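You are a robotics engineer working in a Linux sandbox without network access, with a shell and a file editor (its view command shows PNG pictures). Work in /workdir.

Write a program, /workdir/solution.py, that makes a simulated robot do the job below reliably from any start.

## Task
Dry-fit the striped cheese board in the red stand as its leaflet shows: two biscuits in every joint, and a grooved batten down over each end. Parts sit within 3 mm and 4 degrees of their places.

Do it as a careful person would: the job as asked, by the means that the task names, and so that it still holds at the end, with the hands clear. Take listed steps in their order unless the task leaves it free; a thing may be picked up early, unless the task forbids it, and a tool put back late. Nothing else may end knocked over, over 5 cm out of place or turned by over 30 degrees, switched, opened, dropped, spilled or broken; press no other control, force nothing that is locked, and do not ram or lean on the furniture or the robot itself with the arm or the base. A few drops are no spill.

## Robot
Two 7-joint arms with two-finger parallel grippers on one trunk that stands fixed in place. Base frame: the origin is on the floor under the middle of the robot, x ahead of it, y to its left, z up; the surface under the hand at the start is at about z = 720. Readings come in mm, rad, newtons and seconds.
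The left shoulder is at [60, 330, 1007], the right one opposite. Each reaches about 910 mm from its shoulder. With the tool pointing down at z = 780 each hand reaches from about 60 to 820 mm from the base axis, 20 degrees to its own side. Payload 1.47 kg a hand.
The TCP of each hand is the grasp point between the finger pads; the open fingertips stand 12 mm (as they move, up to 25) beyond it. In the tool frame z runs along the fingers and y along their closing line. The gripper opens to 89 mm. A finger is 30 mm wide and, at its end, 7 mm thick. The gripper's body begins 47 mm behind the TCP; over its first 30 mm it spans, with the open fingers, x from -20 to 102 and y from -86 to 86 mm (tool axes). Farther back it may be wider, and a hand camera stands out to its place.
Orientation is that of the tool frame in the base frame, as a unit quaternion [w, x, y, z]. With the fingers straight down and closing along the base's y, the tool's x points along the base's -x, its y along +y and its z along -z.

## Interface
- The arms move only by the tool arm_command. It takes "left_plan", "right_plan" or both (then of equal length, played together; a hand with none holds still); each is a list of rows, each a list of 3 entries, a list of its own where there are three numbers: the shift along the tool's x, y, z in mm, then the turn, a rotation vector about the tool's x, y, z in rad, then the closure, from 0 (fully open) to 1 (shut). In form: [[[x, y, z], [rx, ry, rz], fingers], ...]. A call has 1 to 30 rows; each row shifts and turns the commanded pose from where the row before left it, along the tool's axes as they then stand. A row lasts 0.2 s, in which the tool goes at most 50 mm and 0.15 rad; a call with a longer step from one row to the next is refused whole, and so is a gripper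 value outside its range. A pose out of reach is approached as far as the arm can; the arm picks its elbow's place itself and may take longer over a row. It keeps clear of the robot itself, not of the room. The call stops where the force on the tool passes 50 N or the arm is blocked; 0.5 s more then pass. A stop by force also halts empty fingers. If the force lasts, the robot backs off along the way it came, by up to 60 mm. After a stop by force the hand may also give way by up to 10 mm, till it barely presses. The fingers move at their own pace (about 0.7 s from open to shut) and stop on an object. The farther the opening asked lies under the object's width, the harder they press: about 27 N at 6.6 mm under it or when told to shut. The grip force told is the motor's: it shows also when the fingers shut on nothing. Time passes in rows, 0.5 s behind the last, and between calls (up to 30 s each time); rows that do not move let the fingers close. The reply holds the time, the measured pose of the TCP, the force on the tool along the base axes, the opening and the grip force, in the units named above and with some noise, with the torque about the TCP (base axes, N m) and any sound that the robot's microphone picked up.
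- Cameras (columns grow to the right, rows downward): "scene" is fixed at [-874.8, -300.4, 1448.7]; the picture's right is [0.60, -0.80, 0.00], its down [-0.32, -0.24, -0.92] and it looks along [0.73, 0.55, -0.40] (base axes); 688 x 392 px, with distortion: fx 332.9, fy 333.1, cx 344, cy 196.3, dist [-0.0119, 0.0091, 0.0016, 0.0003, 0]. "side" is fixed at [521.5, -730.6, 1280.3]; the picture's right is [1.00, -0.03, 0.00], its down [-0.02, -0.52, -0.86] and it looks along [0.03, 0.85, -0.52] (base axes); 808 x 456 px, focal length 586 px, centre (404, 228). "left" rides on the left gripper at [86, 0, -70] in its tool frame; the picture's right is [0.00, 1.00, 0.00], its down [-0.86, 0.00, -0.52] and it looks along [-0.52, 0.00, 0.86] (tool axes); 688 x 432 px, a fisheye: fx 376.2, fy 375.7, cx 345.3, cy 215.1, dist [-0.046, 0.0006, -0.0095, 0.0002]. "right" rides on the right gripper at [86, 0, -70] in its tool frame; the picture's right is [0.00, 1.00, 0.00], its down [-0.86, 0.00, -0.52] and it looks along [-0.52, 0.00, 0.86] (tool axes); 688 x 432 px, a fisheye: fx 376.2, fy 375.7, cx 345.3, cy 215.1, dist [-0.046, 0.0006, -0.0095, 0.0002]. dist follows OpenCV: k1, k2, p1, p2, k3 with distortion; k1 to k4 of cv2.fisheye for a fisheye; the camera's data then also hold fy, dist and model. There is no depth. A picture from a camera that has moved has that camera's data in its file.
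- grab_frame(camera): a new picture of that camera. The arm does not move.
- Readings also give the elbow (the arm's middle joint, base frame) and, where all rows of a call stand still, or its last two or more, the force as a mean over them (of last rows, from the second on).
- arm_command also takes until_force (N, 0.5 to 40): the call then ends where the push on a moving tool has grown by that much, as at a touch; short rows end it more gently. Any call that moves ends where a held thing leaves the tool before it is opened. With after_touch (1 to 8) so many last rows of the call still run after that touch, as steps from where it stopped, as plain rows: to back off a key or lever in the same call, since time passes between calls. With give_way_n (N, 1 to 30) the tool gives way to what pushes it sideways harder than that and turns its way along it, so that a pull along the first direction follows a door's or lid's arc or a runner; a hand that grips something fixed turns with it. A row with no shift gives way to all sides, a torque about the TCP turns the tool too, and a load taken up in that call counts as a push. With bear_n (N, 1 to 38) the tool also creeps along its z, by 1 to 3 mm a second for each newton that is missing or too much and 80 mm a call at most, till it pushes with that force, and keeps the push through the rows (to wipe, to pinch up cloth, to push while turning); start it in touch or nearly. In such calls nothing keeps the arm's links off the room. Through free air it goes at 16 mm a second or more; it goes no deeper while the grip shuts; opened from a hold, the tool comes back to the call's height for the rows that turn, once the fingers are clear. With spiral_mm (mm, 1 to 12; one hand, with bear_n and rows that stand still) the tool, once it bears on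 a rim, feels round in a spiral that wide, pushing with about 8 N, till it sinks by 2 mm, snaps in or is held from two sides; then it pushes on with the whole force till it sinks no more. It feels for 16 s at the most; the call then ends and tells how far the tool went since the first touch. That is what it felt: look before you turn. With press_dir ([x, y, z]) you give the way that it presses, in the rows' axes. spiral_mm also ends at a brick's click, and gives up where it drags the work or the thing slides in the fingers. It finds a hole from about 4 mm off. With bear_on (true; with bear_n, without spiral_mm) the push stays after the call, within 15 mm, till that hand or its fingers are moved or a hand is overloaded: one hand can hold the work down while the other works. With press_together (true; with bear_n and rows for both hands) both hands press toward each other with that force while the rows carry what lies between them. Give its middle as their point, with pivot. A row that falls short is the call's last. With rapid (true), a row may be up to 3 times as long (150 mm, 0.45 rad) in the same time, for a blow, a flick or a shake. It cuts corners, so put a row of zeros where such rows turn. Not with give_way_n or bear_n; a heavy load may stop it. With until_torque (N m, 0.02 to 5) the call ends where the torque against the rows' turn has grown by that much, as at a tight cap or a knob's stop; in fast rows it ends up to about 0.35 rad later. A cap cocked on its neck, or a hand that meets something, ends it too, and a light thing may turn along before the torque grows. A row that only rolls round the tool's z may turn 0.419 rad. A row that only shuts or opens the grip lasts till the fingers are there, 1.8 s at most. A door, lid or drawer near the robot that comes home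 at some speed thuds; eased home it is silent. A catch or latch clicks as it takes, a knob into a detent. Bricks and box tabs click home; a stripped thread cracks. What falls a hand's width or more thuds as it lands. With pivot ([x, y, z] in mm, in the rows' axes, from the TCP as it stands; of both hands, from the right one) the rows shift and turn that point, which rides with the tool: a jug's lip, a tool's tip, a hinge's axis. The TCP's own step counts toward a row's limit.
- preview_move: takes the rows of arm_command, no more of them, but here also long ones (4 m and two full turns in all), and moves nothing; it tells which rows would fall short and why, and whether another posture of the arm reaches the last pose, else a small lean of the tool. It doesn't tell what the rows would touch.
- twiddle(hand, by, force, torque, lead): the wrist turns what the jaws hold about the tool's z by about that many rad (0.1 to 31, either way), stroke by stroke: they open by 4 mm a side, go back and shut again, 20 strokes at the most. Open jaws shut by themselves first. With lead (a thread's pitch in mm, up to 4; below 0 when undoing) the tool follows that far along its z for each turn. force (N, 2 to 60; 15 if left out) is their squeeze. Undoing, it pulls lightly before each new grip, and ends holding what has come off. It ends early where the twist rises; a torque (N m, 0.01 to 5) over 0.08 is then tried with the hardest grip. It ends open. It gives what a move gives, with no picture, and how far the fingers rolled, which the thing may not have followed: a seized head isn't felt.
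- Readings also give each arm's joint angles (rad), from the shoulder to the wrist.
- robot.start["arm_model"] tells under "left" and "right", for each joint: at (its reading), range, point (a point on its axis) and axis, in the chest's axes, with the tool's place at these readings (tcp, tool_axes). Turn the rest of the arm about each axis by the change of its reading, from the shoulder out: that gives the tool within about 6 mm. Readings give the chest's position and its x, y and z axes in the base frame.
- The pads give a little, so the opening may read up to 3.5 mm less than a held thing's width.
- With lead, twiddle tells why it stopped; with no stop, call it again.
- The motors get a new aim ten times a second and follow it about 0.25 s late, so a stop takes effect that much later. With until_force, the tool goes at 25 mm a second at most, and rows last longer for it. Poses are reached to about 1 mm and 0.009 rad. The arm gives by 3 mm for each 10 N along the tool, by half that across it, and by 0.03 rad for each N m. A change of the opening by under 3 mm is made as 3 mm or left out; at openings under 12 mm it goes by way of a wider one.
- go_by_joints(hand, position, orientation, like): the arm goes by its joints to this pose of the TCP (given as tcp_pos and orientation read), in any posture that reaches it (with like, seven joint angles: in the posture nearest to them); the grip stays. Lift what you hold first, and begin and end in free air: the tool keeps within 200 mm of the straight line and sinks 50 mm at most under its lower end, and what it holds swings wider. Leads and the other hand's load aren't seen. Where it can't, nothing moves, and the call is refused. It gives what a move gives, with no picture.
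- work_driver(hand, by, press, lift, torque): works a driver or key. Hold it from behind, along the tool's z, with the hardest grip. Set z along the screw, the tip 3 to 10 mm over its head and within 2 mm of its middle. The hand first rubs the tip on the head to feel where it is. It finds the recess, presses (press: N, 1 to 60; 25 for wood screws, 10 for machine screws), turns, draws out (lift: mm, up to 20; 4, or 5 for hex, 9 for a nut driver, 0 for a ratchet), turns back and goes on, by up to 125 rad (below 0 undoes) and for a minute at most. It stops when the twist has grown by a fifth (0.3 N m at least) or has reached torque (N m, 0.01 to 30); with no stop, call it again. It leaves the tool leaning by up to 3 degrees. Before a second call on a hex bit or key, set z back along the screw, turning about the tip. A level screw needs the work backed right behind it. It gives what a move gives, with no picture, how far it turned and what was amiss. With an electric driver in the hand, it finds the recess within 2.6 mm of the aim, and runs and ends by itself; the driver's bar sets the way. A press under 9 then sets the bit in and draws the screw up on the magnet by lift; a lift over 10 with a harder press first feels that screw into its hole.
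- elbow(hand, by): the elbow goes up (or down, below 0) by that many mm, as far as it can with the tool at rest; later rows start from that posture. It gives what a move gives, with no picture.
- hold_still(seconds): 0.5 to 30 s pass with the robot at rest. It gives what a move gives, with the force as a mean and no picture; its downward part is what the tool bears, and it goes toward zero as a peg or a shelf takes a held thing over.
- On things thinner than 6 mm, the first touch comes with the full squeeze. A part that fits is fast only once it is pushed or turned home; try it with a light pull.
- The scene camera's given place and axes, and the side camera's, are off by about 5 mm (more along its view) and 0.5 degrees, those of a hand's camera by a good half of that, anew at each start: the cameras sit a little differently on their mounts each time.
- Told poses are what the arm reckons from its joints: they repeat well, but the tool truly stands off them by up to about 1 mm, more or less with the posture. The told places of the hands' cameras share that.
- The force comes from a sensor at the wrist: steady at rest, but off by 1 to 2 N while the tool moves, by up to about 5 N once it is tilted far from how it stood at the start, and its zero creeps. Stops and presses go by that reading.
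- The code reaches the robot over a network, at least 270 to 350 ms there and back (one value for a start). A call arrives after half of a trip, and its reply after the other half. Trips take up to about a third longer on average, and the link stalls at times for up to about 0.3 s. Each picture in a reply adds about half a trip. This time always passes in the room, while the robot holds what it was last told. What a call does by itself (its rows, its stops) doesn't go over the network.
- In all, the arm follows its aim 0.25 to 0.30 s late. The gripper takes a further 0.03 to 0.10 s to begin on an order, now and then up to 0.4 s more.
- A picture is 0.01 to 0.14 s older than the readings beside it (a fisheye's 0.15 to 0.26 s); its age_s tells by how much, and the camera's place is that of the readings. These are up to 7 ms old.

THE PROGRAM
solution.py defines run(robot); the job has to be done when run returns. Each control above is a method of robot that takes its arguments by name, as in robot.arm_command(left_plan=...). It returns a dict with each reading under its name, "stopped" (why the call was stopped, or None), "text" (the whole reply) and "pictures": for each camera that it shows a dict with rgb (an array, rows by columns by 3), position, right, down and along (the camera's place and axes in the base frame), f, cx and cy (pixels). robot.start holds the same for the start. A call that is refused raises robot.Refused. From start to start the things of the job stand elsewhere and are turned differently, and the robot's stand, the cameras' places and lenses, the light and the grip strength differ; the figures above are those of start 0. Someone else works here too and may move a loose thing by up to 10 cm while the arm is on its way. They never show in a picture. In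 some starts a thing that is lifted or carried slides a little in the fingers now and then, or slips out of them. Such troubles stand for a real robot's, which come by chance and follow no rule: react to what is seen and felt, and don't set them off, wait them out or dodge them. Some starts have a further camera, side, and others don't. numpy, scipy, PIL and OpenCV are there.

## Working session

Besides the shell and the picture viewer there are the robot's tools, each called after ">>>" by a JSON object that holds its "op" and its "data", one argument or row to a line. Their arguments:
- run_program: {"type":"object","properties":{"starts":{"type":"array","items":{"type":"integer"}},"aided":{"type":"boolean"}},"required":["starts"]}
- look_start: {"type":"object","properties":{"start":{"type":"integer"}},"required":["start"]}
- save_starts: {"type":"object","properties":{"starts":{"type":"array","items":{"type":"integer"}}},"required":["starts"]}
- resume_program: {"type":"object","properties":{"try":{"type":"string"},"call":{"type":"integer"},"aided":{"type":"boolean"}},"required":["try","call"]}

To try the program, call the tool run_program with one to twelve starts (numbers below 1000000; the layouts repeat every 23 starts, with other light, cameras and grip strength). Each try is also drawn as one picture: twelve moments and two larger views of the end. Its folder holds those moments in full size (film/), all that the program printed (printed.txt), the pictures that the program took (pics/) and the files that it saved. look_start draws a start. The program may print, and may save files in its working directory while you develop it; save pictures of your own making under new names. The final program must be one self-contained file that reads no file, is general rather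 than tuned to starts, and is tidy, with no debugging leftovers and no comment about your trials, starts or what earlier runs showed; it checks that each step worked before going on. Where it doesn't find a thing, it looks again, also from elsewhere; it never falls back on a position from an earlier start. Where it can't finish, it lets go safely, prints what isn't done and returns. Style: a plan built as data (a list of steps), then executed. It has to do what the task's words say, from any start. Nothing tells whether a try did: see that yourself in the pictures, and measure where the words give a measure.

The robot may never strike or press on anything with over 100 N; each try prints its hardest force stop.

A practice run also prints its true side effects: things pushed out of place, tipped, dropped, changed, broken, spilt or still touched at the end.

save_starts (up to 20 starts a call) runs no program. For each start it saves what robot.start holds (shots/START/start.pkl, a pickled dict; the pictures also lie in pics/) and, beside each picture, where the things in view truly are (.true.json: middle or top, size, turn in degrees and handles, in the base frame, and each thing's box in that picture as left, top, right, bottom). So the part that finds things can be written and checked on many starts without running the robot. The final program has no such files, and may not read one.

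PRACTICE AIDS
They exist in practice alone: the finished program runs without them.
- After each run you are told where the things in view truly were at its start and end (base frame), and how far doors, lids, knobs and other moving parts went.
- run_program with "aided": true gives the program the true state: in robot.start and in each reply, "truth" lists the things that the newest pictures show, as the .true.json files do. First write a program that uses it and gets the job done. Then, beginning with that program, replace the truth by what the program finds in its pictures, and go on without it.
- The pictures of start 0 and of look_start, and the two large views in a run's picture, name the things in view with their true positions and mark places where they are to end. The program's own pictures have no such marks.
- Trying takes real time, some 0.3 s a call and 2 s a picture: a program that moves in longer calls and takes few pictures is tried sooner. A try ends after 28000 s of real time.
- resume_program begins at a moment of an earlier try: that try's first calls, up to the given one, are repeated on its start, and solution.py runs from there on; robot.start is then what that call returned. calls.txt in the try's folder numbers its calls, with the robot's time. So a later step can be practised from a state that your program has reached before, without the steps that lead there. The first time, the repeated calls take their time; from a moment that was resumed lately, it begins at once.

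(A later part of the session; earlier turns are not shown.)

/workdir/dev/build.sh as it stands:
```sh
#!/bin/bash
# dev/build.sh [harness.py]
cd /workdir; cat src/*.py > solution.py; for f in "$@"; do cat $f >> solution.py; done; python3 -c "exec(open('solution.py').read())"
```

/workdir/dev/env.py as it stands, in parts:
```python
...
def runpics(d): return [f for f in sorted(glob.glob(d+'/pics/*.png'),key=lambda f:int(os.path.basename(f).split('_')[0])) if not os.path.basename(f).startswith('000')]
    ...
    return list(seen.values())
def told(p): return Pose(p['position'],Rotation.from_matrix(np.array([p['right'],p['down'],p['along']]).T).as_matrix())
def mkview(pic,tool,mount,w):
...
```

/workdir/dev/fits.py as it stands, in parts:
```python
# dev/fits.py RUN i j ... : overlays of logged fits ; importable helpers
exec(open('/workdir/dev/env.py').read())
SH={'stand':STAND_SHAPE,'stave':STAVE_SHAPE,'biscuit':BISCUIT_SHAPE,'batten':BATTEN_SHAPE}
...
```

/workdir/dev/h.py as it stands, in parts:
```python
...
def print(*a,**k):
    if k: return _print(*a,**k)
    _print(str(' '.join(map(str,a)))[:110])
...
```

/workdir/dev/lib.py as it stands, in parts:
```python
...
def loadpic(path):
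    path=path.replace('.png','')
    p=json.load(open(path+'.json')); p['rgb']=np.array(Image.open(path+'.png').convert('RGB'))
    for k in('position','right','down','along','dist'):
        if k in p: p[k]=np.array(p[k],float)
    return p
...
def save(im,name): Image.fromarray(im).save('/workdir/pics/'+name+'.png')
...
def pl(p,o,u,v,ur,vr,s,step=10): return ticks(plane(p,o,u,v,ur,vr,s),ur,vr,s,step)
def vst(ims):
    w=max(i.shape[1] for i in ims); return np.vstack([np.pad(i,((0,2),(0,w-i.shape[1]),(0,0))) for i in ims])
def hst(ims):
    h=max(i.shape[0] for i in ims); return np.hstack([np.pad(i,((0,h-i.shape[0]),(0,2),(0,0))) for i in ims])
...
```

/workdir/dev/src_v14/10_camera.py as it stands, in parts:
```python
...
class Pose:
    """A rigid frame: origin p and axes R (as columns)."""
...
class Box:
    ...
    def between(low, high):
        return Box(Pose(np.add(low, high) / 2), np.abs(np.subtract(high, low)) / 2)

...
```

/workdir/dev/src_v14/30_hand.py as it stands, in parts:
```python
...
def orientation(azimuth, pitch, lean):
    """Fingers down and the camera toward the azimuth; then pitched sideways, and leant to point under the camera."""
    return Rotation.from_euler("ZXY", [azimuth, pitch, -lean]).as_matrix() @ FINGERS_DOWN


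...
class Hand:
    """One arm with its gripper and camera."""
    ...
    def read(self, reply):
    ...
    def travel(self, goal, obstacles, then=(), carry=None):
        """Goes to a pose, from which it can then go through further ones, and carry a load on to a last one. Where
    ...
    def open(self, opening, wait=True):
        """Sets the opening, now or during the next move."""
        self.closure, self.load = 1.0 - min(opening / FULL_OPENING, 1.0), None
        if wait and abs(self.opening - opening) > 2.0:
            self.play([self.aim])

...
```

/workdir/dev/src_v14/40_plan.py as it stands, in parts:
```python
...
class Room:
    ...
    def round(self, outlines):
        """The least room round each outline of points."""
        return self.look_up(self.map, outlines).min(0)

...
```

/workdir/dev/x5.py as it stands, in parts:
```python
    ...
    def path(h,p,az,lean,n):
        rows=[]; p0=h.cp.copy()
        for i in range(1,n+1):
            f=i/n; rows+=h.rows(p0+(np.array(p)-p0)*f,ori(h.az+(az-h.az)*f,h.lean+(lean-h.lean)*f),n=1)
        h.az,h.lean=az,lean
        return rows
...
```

View /workdir/pics/m1.png

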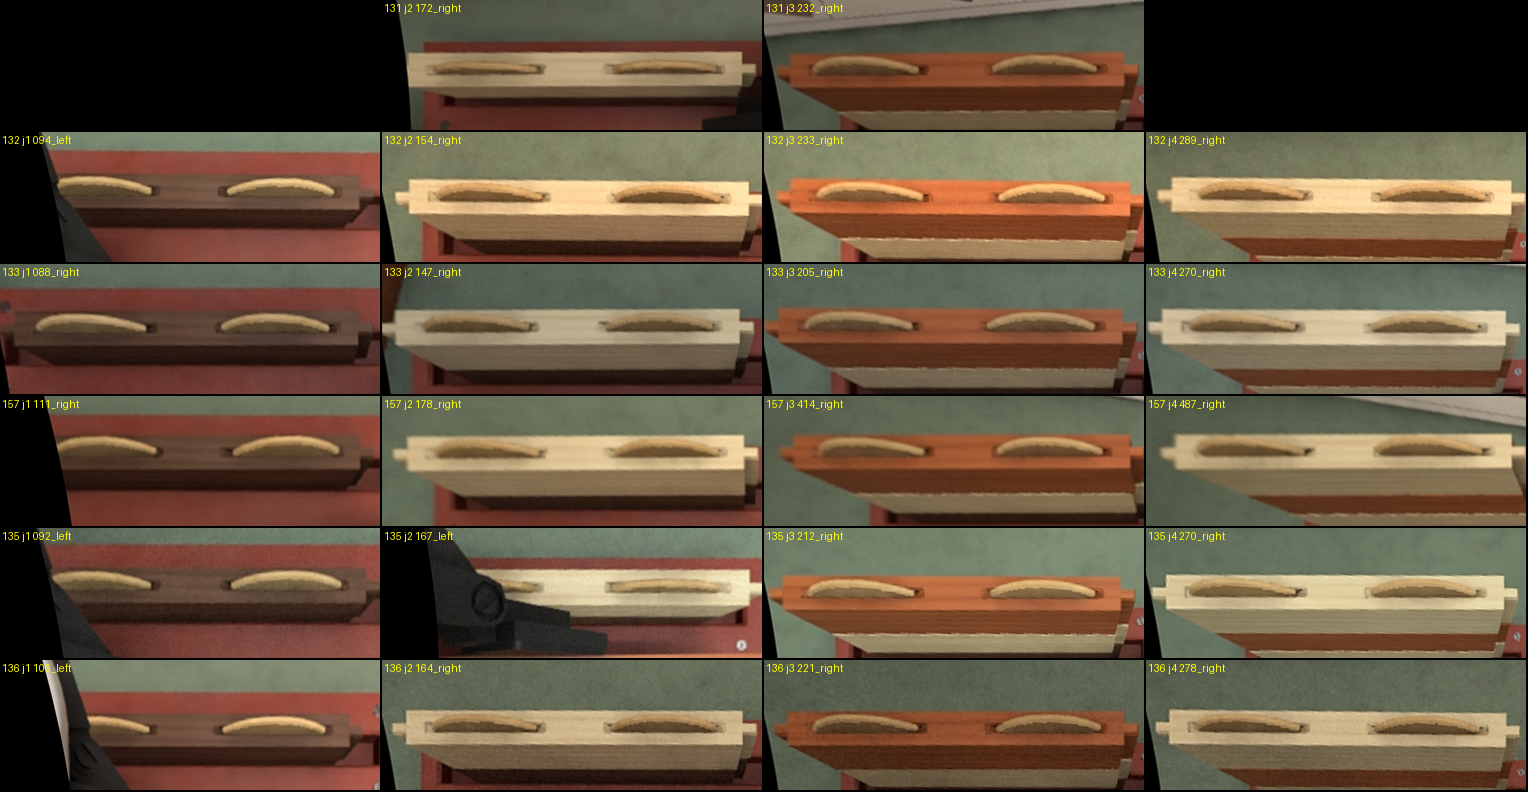

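View /workdir/pics/m2.png

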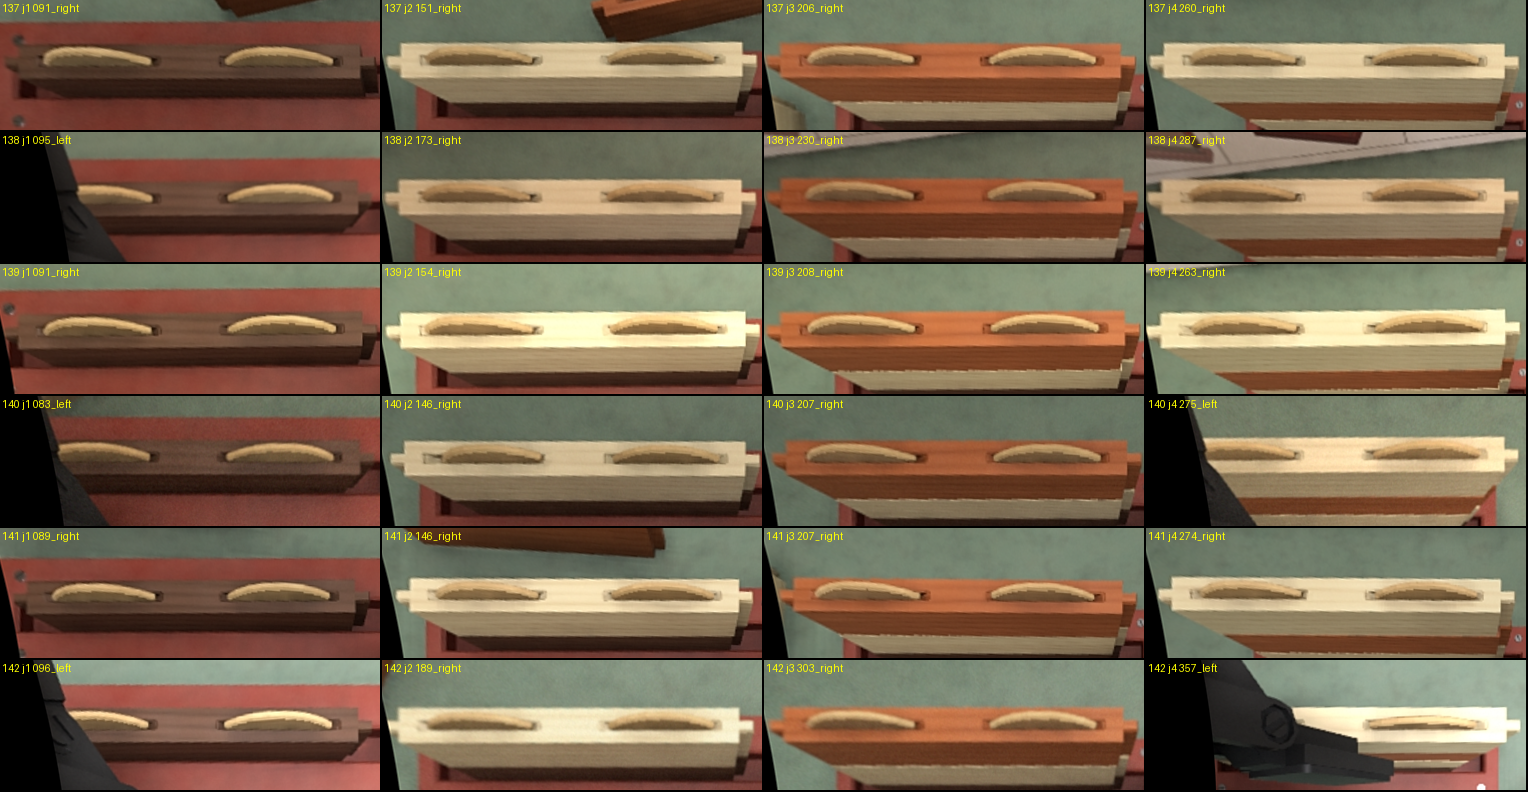

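View /workdir/runs/046_start157/film.png

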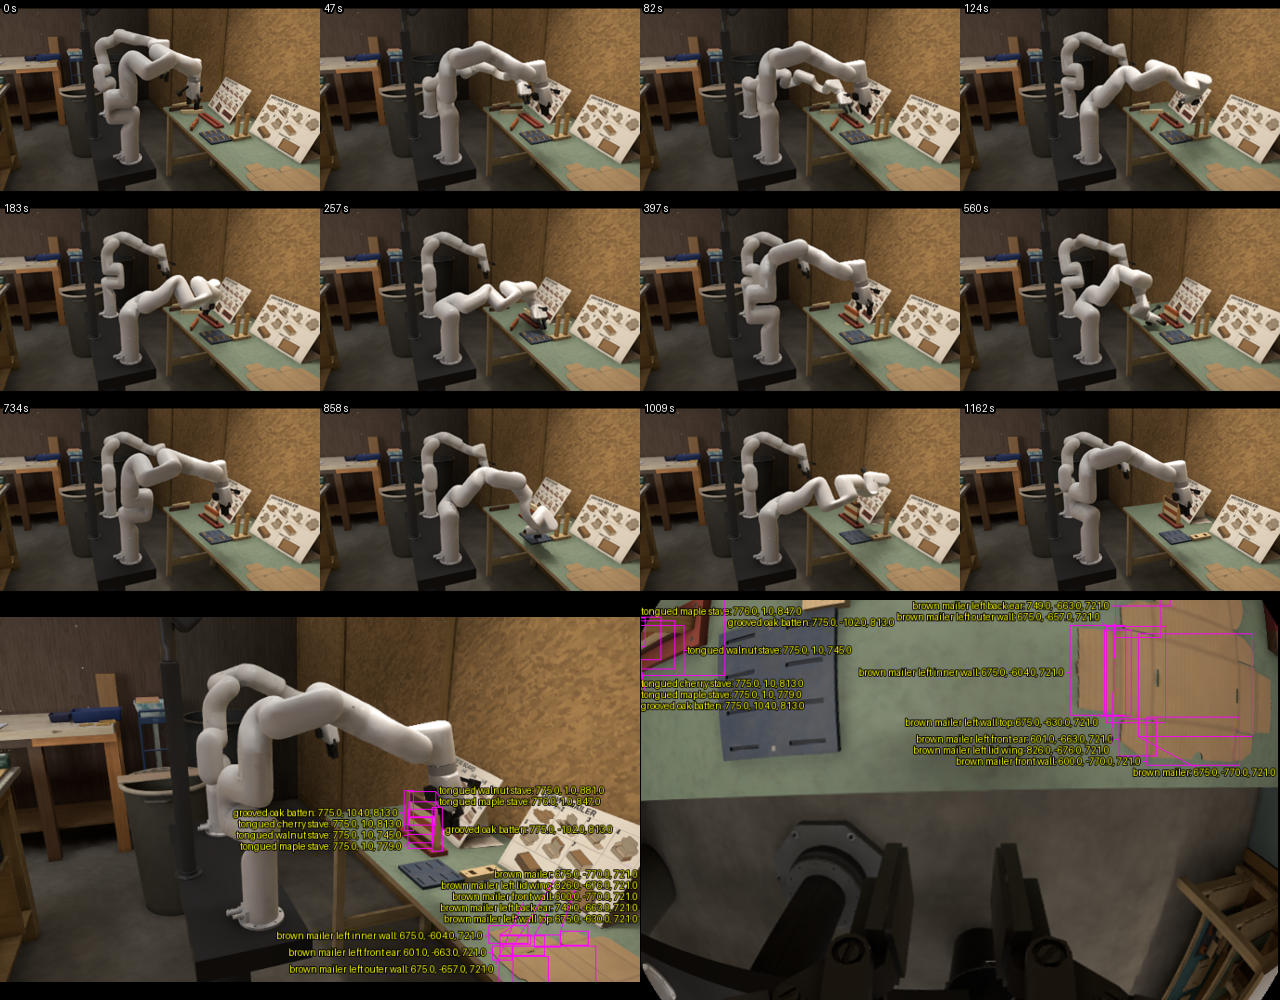

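```bash
cd /workdir; grep -n "grab_frame" runs/046_start140/calls.txt | sed -n 22,42p | cut -c1-120; tail -3 runs/046_start140/calls.txt | cut -c1-160; cat > /tmp/m.py <<'E'
exec(open('/workdir/dev/env.py').read())
fs=runpics('/workdir/runs/046_start140'); ims=[]
for f in fs:
    n=int(os.path.basename(f)[:3])
    if 118<=n<=165:
        p=loadpic(f)
        if abs(p['position'][0]-725)>150 or abs(p['position'][1]-100)>220: continue
        im=pl(p,[725,100,796],[0,-1,0],[-1,0,0],(-105,105),(-30,30),3.5); cv2.putText(im,os.path.basename(f),(30,40),0,.6,(255,255,0),1); ims.append(im)
save(vst([hst(ims[i:i+2]) for i in range(0,len(ims),2)]),'a')
E
python3 /tmp/m.py
```

```text
82:82 158.6 s grab_frame
84:84 162.4 s grab_frame
86:86 164.5 s grab_frame
91:91 172.8 s grab_frame
99:99 186.2 s grab_frame
101:101 188.9 s grab_frame
104:104 197.7 s grab_frame
106:106 199.7 s grab_frame
111:111 207.4 s grab_frame
119:119 221.1 s grab_frame
125:125 235.3 s grab_frame
127:127 237.6 s grab_frame
132:132 248.3 s grab_frame
138:138 258.7 s grab_frame
140:140 262.6 s grab_frame
142:142 264.7 s grab_frame
147:147 273.5 s grab_frame
155:155 287.3 s grab_frame
158:158 295.9 s grab_frame
160:160 298.0 s grab_frame
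165:165 306.3 s grab_frame
317 602.1 s grab_frame
318 606.5 s arm_command
319 607.5 s arm_command
```

View /workdir/pics/a.png

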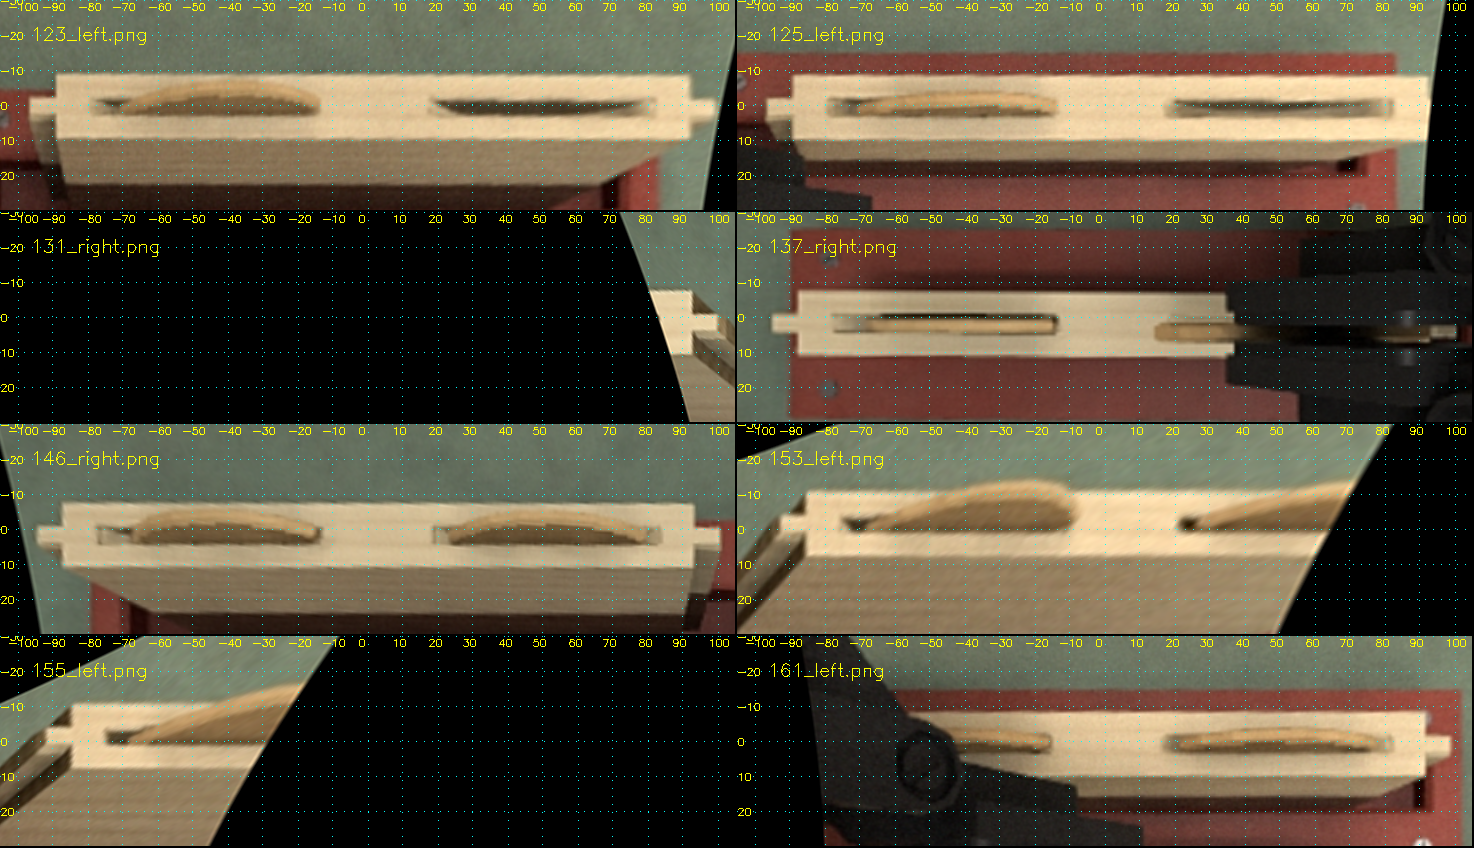

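```bash
cd /workdir; sed -n 1,100p src/30_hand.py | head -100; cat > dev/peek.py <<'E'


def run(robot):
    seen = {}
    def note(d):
        T = d.get('truth') or []
        T = T.get('things', T) if isinstance(T, dict) else T
        for t in T:
            if isinstance(t, dict) and 'biscuit' in t.get('name', '') and 'centre' in t:
                seen[tuple(t['centre'])] = (t.get('yaw'), t.get('tilt'))
    note(robot.start)
    for cam in ('scene', 'side', 'left', 'right'):
        with contextlib.suppress(Exception):
            note(robot.grab_frame(camera=cam))
    hand = Hand(robot, 'left')
    board = [Box.between((690, -160, 700), (760, 260, 910))]
    for p, lean in (((560, 140, 900), 20), ((560, 140, 850), 40), ((580, 100, 820), 50), ((540, 150, 800), 55), ((600, 150, 960), 10), ((560, 60, 880), 45)):
        if len(seen) >= 8: break
        try:
            hand.travel(Pose(p, orientation(0, 0, math.radians(lean))), board)
        except Exception as e:
            print('no', p, e); continue
        note(robot.grab_frame(camera='left'))
        print(p, len(seen))
    for k in sorted(seen, key=lambda k: (round(k[2] / 10), k[1])): print(k, seen[k])
E
dev/build.sh dev/peek.py
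```

```text
# ---------------------------------------------------------------- moving a hand

FINGERS_DOWN = np.diag([1.0, -1.0, -1.0])
ROW_SHIFT, ROW_TURN, MOST_ROWS = 42.0, 0.14, 30
WIDE_BERTH, RUN_UP, CARRY_HEIGHT = 15.0, 45.0, 90.0
REST_POSTURE = np.array([-0.1, 0.0, -0.1, 2.02, 0.0, 0.89, -0.2])  # the upper arm stands upright
FRESH_POSTURES = np.array([[-0.1, -0.3, -0.1, 2.15, 0.0, 0.89, -0.2], [0.7, -0.4, -0.9, 2.15, -0.3, 0.9, 0.0],
                           [-0.9, -0.4, 0.7, 2.15, 0.3, 0.9, -0.4]])  # elbow up, out and in


class Mishap(Exception):
    """Something went otherwise than planned; the step may be tried again."""


def orientation(azimuth, pitch, lean):
    """Fingers down and the camera toward the azimuth; then pitched sideways, and leant to point under the camera."""
    return Rotation.from_euler("ZXY", [azimuth, pitch, -lean]).as_matrix() @ FINGERS_DOWN


def stance_of(tool, azimuth_near):
    """A tool pose as position, azimuth, pitch and lean."""
    azimuth, pitch, lean = Rotation.from_matrix(tool.R @ FINGERS_DOWN).as_euler("ZXY")
    return np.array([*tool.p, azimuth_near + math.remainder(azimuth - azimuth_near, math.tau), pitch, -lean])


def backed_off(tool, by=RUN_UP):
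    return tool * Pose([0, 0, -by])


def between_pads(pose):
    """A pose in tool axes, centred and squared as the closing fingers leave it."""
    across = pose.R[:, np.abs(pose.R[1]).argmax()]
    return Pose(pose.p * [1, 0, 1], turn(np.cross(across * np.sign(across[1]), [0, 1, 0])) @ pose.R)


class Hull:
    """Points over the gripper, at one opening or several, and its load, in tool axes, each with the room it needs."""

    def __init__(self, openings, load=None):
        groups = [(BODY, 22.0, 6.0), ([load.box] if load else [], 8.0, 1.0)]
        for fingers in map(finger_boxes, np.atleast_1d(openings)):
            groups += [(fingers[:6], 6.0, 1.5), (fingers[6:], 14.0, 4.0)]
        clouds = [(box.points(spacing), room) for boxes, spacing, room in groups for box in boxes]
        self.points = np.concatenate([points for points, _ in clouds])
        self.room = np.concatenate([np.full(len(points), room) for points, room in clouds])


class Hand:
    """One arm with its gripper and camera."""

    def __init__(self, robot, side):
        self.robot, self.side = robot, side
        self.mirror = 1.0 if side == "left" else -1.0
        self.shoulder = SHOULDER * [1, self.mirror, 1]
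        self.arm, self.mount, self.bench = Arm(robot.start, side), NOMINAL_MOUNT, None
        self.rest = self.arm.place(REST_POSTURE)[0]
        self.closure, self.load, self.grip_width, self.origin = 0.0, None, 0.0, None
        self.height_error = 0.0  # of the readings
        self.read(robot.start)
        self.aim = self.tool
        self.azimuth = stance_of(self.tool, self.mirror * self.joints[6])[3]

    def read(self, reply):
        w, x, y, z = reply[self.side + "_orientation"]
        told = Pose(reply[self.side + "_tcp_pos"], Rotation.from_quat([x, y, z, w]).as_matrix())
        self.tool = told.raised(-self.height_error)
        self.force = np.array(reply[self.side + "_ft_force"])
        self.opening = reply[self.side + "_gripper_width"]
        self.joints = np.array(reply[self.side + "_joint angles"])
        self.stopped = reply["stopped"]

    def allow_for(self, height_error):
        self.height_error += height_error
        self.tool, self.aim = self.tool.raised(-height_error), self.aim.raised(-height_error)

    # Room and reach

    def stretch(self, tool):
        wrist = tool.to_local(self.shoulder) + [0, 0, WRIST_BEHIND]
        return math.hypot(math.hypot(wrist[0], wrist[1]) - WRIST_OFFSET, wrist[2])

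    def within_reach(self, tool):
        """The pose, drawn in toward the shoulder as far as it has to be."""
        while self.stretch(tool) > MOST_STRETCH:
            inward = (self.shoulder - tool.to_base([0, 0, -WRIST_BEHIND])) * [1, 1, 0.2]
            tool = tool.shifted(2.0 * inward / np.linalg.norm(inward))
        return tool

    def clearance(self, tool, hull, obstacles):
        """The least room to spare between the bench or an obstacle and the gripper, its load or the forearm."""
        wrist = tool.to_base([0, 0, -WRIST_BEHIND])
        points = np.concatenate([tool.to_base(hull.points), wrist + np.outer([0.1, 0.2, 0.3], self.shoulder - wrist)])
        room = np.concatenate([hull.room, [55.0] * 3])
        least = min(WIDE_BERTH, np.min(points[:, 2] - room) - BENCH_Z)
        for box in obstacles:
            near = np.abs(points - box.pose.p).max(1) < np.linalg.norm(box.half) + room + WIDE_BERTH
            if near.any():
                least = min(least, np.min(box.distance(points[near]) - room[near]))
        return least
```

>>> {"op": "resume_program", "data": {
  "try": "046_start140",
  "call": 319,
  "aided": true
}}

```text
start 140: the program ran to its end; ended at 610 s after 4 calls; force stops 0; side effects: none; picture: runs/047_start140/film.png
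truly, at the start (base frame, mm): tongued walnut stave middle [573.0, 128.0, 737.0], turned -39.0 degrees; tongued maple stave middle [609.0, 459.0, 737.0], turned 2.0 degrees; tongued cherry stave middle [609.0, 309.0, 737.0], turned -176.0 degrees; tongued maple stave middle [811.0, 144.0, 737.0], turned -62.0 degrees; tongued walnut stave middle [698.0, 386.0, 737.0], turned 19.0 degrees; oval beech biscuit middle [549.0, -96.0, 737.0], turned -90.0 degrees; oval beech biscuit middle [593.0, -96.0, 737.0], turned -90.0 degrees; oval beech biscuit middle [637.0, -96.0, 737.0], turned -90.0 degrees; oval beech biscuit middle [681.0, -96.0, 737.0], turned -90.0 degrees; oval beech biscuit middle [549.0, -184.0, 737.0], turned -90.0 degrees; oval beech biscuit middle [593.0, -184.0, 737.0], turned -90.0 degrees; oval beech biscuit middle [637.0, -184.0, 737.0], turned -90.0 degrees; oval beech biscuit middle [681.0, -184.0, 737.0], turned -90.0 degrees; grooved oak batten middle [730.0, -210.0, 811.0], turned -90.0 degrees; grooved oak batten middle [800.0, -210.0, 811.0], turned -90.0 degrees
truly, at the end (base frame, mm): tongued walnut stave middle [725.0, 100.0, 745.0], turned -90.0 degrees; tongued maple stave middle [725.0, 100.0, 847.0], turned -90.0 degrees; tongued cherry stave middle [726.0, 100.0, 813.0], turned 90.0 degrees; tongued maple stave middle [725.0, 100.0, 779.0], turned -90.0 degrees; tongued walnut stave middle [725.0, 99.0, 881.0], turned -90.0 degrees; grooved oak batten middle [725.0, -3.0, 813.0], turned -90.0 degrees; grooved oak batten middle [725.0, 203.0, 813.0], turned 90.0 degrees; brown mailer left inner wall middle [625.0, -504.0, 721.0], turned to 0.0 degrees (shut 90.0, open 0.0); brown mailer left wall top middle [625.0, -530.0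, 721.0], turned to -0.0 degrees (shut 90.0, open 0.0); brown mailer left front ear middle [551.0, -563.0, 721.0], turned to -0.0 degrees (shut 90.0, open 0.0); brown mailer left outer wall middle [625.0, -557.0, 721.0], turned to -0.0 degrees (shut 90.0, open 0.0); brown mailer left back ear middle [699.0, -563.0, 721.0], turned to 0.0 degrees (shut 90.0, open 0.0); brown mailer front wall middle [550.0, -670.0, 721.0], turned to 0.0 degrees (shut 90.0, open 0.0); brown mailer middle [625.0, -670.0, 721.0], turned -90.0 degrees; brown mailer left lid wing middle [776.0, -576.0, 721.0], turned to 0.0 degrees (shut 90.0, open 0.0); brown mailer back wall middle [701.0, -670.0, 721.0], turned to -0.0 degrees (shut 90.0, open 0.0)
truly, parts that move: brown mailer left inner wall turns from 90 (shut) to 0 (open) degrees: 0 at the start, 0 to 0 on the way, 0 at the end; brown mailer left wall top turns from 90 (shut) to 0 (open) degrees: -0 at the start, -0 to -0 on the way, -0 at the end; brown mailer left front ear turns from 90 (shut) to 0 (open) degrees: -0 at the start, -0 to -0 on the way, -0 at the end; brown mailer left outer wall turns from 90 (shut) to 0 (open) degrees: -0 at the start, -0 to -0 on the way, -0 at the end; brown mailer left back ear turns from 90 (shut) to 0 (open) degrees: 0 at the start, 0 to 0 on the way, 0 at the end; brown mailer front wall turns from 90 (shut) to 0 (open) degrees: 0 at the start, 0 to 0 on the way, 0 at the end; brown mailer left lid wing turns from 90 (shut) to 0 (open) degrees: 0 at the start, 0 to 0 on the way, 0 at the end; brown mailer back wall turns from 90 (shut) to 0 (open) degrees: -0 at the start, -0 to -0 on the way, -0 at the end
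(725.0, 52.0, 761.0) (-90.0, 0)
(725.0, 148.0, 761.0) (-90.0, 0)
(725.0, 52.0, 795.0) (-90.0, 0)
(725.0, 146.0, 796.0) (-90.0, 2)
(725.0, 52.0, 829.0) (-90.0, 0)
(726.0, 150.0, 830.0) (-90.0, 2)
(725.0, 51.0, 863.0) (-90.0, 1)
(725.0, 148.0, 863.0) (-90.0, 0)
```

```bash
cd /workdir; dev/build.sh; md5sum solution.py
```

```text
8964dda7f5e7f7d7c3a5dfedd135dcdf  solution.py
```

```bash
cd /workdir; md5sum solution.py runs/046_start140/solution.py /tmp/clean_v14.py; python3 -c "import ast;ast.parse(open('solution.py').read());print('parses')"; grep -nE "open\(['\"]|pickle|truth|harness|TODO|debug|imwrite|np\.(load|save)" solution.py; grep -n "print(" solution.py; head -20 solution.py; tail -25 solution.py; for s in 131 132 138 142 157; do echo "== $s"; cat runs/046_start$s/printed.txt; done
```

```text
8964dda7f5e7f7d7c3a5dfedd135dcdf  solution.py
8964dda7f5e7f7d7c3a5dfedd135dcdf  runs/046_start140/solution.py
8964dda7f5e7f7d7c3a5dfedd135dcdf  /tmp/clean_v14.py
parses
2386:                print(f"{name}: {trouble}")
2391:            print("Not done: " + "; ".join(name for name, _ in plan[done:]))
2393:    print("The board is dry-fitted.")
"""Dry-fits the striped cheese board in the red stand. Lengths are in mm, angles in rad unless named in degrees."""

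import contextlib
import copy
import functools
import itertools
import math
from collections import Counter
from dataclasses import dataclass, replace

import cv2
import numpy as np
from scipy.ndimage import (binary_dilation, distance_transform_edt, gaussian_filter1d, label, map_coordinates,
                           minimum_filter1d)
from scipy.optimize import least_squares
from scipy.spatial.transform import Rotation

UP = np.array([0.0, 0.0, 1.0])

# The kit. A part's own axes start in its middle and run, as it sits in the board, along the board, across it and up.
    job = Job(robot)
    plan = [("bring the hands to the bench", job.get_ready),
            ("find the parts", job.survey),
            *[(f"take the {hand.side} hand's bearings", functools.partial(job.take_bearings, hand))
              for hand in job.hands[::-1]],
            *[(f"fit {step.name}", functools.partial(job.fit, step)) for step in job.steps],
            ("look the battens over", job.look_over),
            ("take the hands away", job.get_ready)]
    troubles = Mishap, robot.Refused, ValueError, ZeroDivisionError  # the last two where a picture shows too little
    for done, (name, action) in enumerate(plan):
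        for attempt in range(ATTEMPTS):
            try:
                if attempt:
                    job.recover()
                action()
                break
            except troubles as trouble:
                print(f"{name}: {trouble}")
        else:
            for last_action in (job.clear_hand, job.lay_down, job.get_ready):
                with contextlib.suppress(*troubles):
                    last_action()
            print("Not done: " + "; ".join(name for name, _ in plan[done:]))
            return
    print("The board is dry-fitted.")
== 131
fit stave 1, the slotted walnut stave: the slotted walnut stave is not where it was seen
The board is dry-fitted.
== 132
fit stave 3, the cherry stave: the cherry stave is not where it was seen
The board is dry-fitted.
== 138
fit stave 2, the maple stave: the maple stave is not where it was seen
fit stave 5, the plain walnut stave: the plain walnut stave has left the left hand
fit left batten: the batten has left the left hand
fit left batten: the left hand did not arrive (out of reach)
The board is dry-fitted.
== 142
fit left biscuit of joint 3: the biscuit has left the left hand
The board is dry-fitted.
== 157
fit right biscuit of joint 1: the right hand has no clear way
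fit left biscuit of joint 3: the biscuit has left the left hand
fit left biscuit of joint 3: the right hand did not get the biscuit (opening 0.0)
fit left biscuit of joint 3: the right hand did not get the biscuit (opening 0.0)
fit right batten: the batten is not where it was seen
The board is dry-fitted.
```

View /workdir/runs/046_start138/film.png

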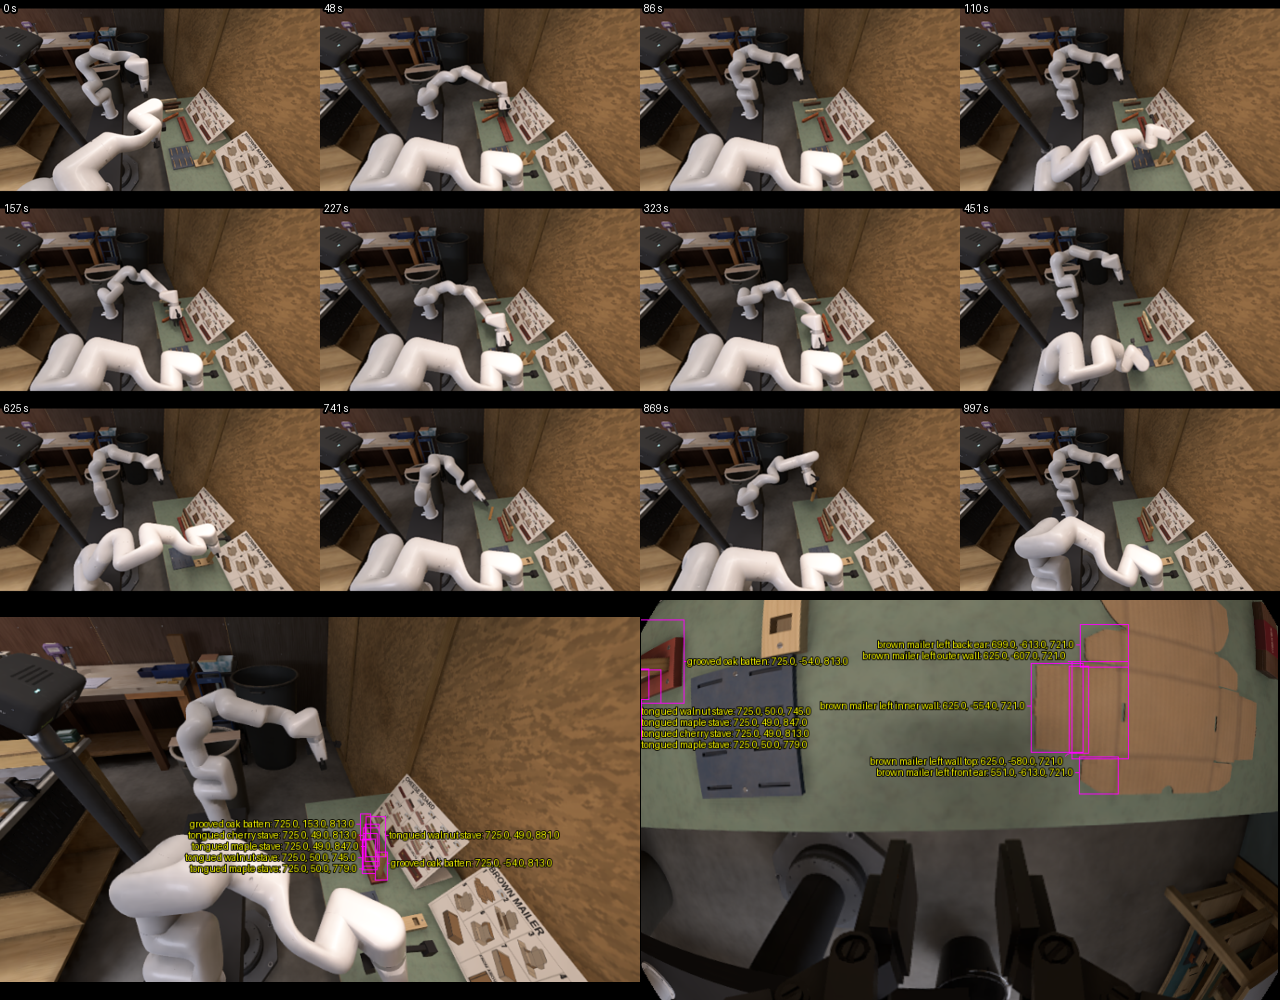

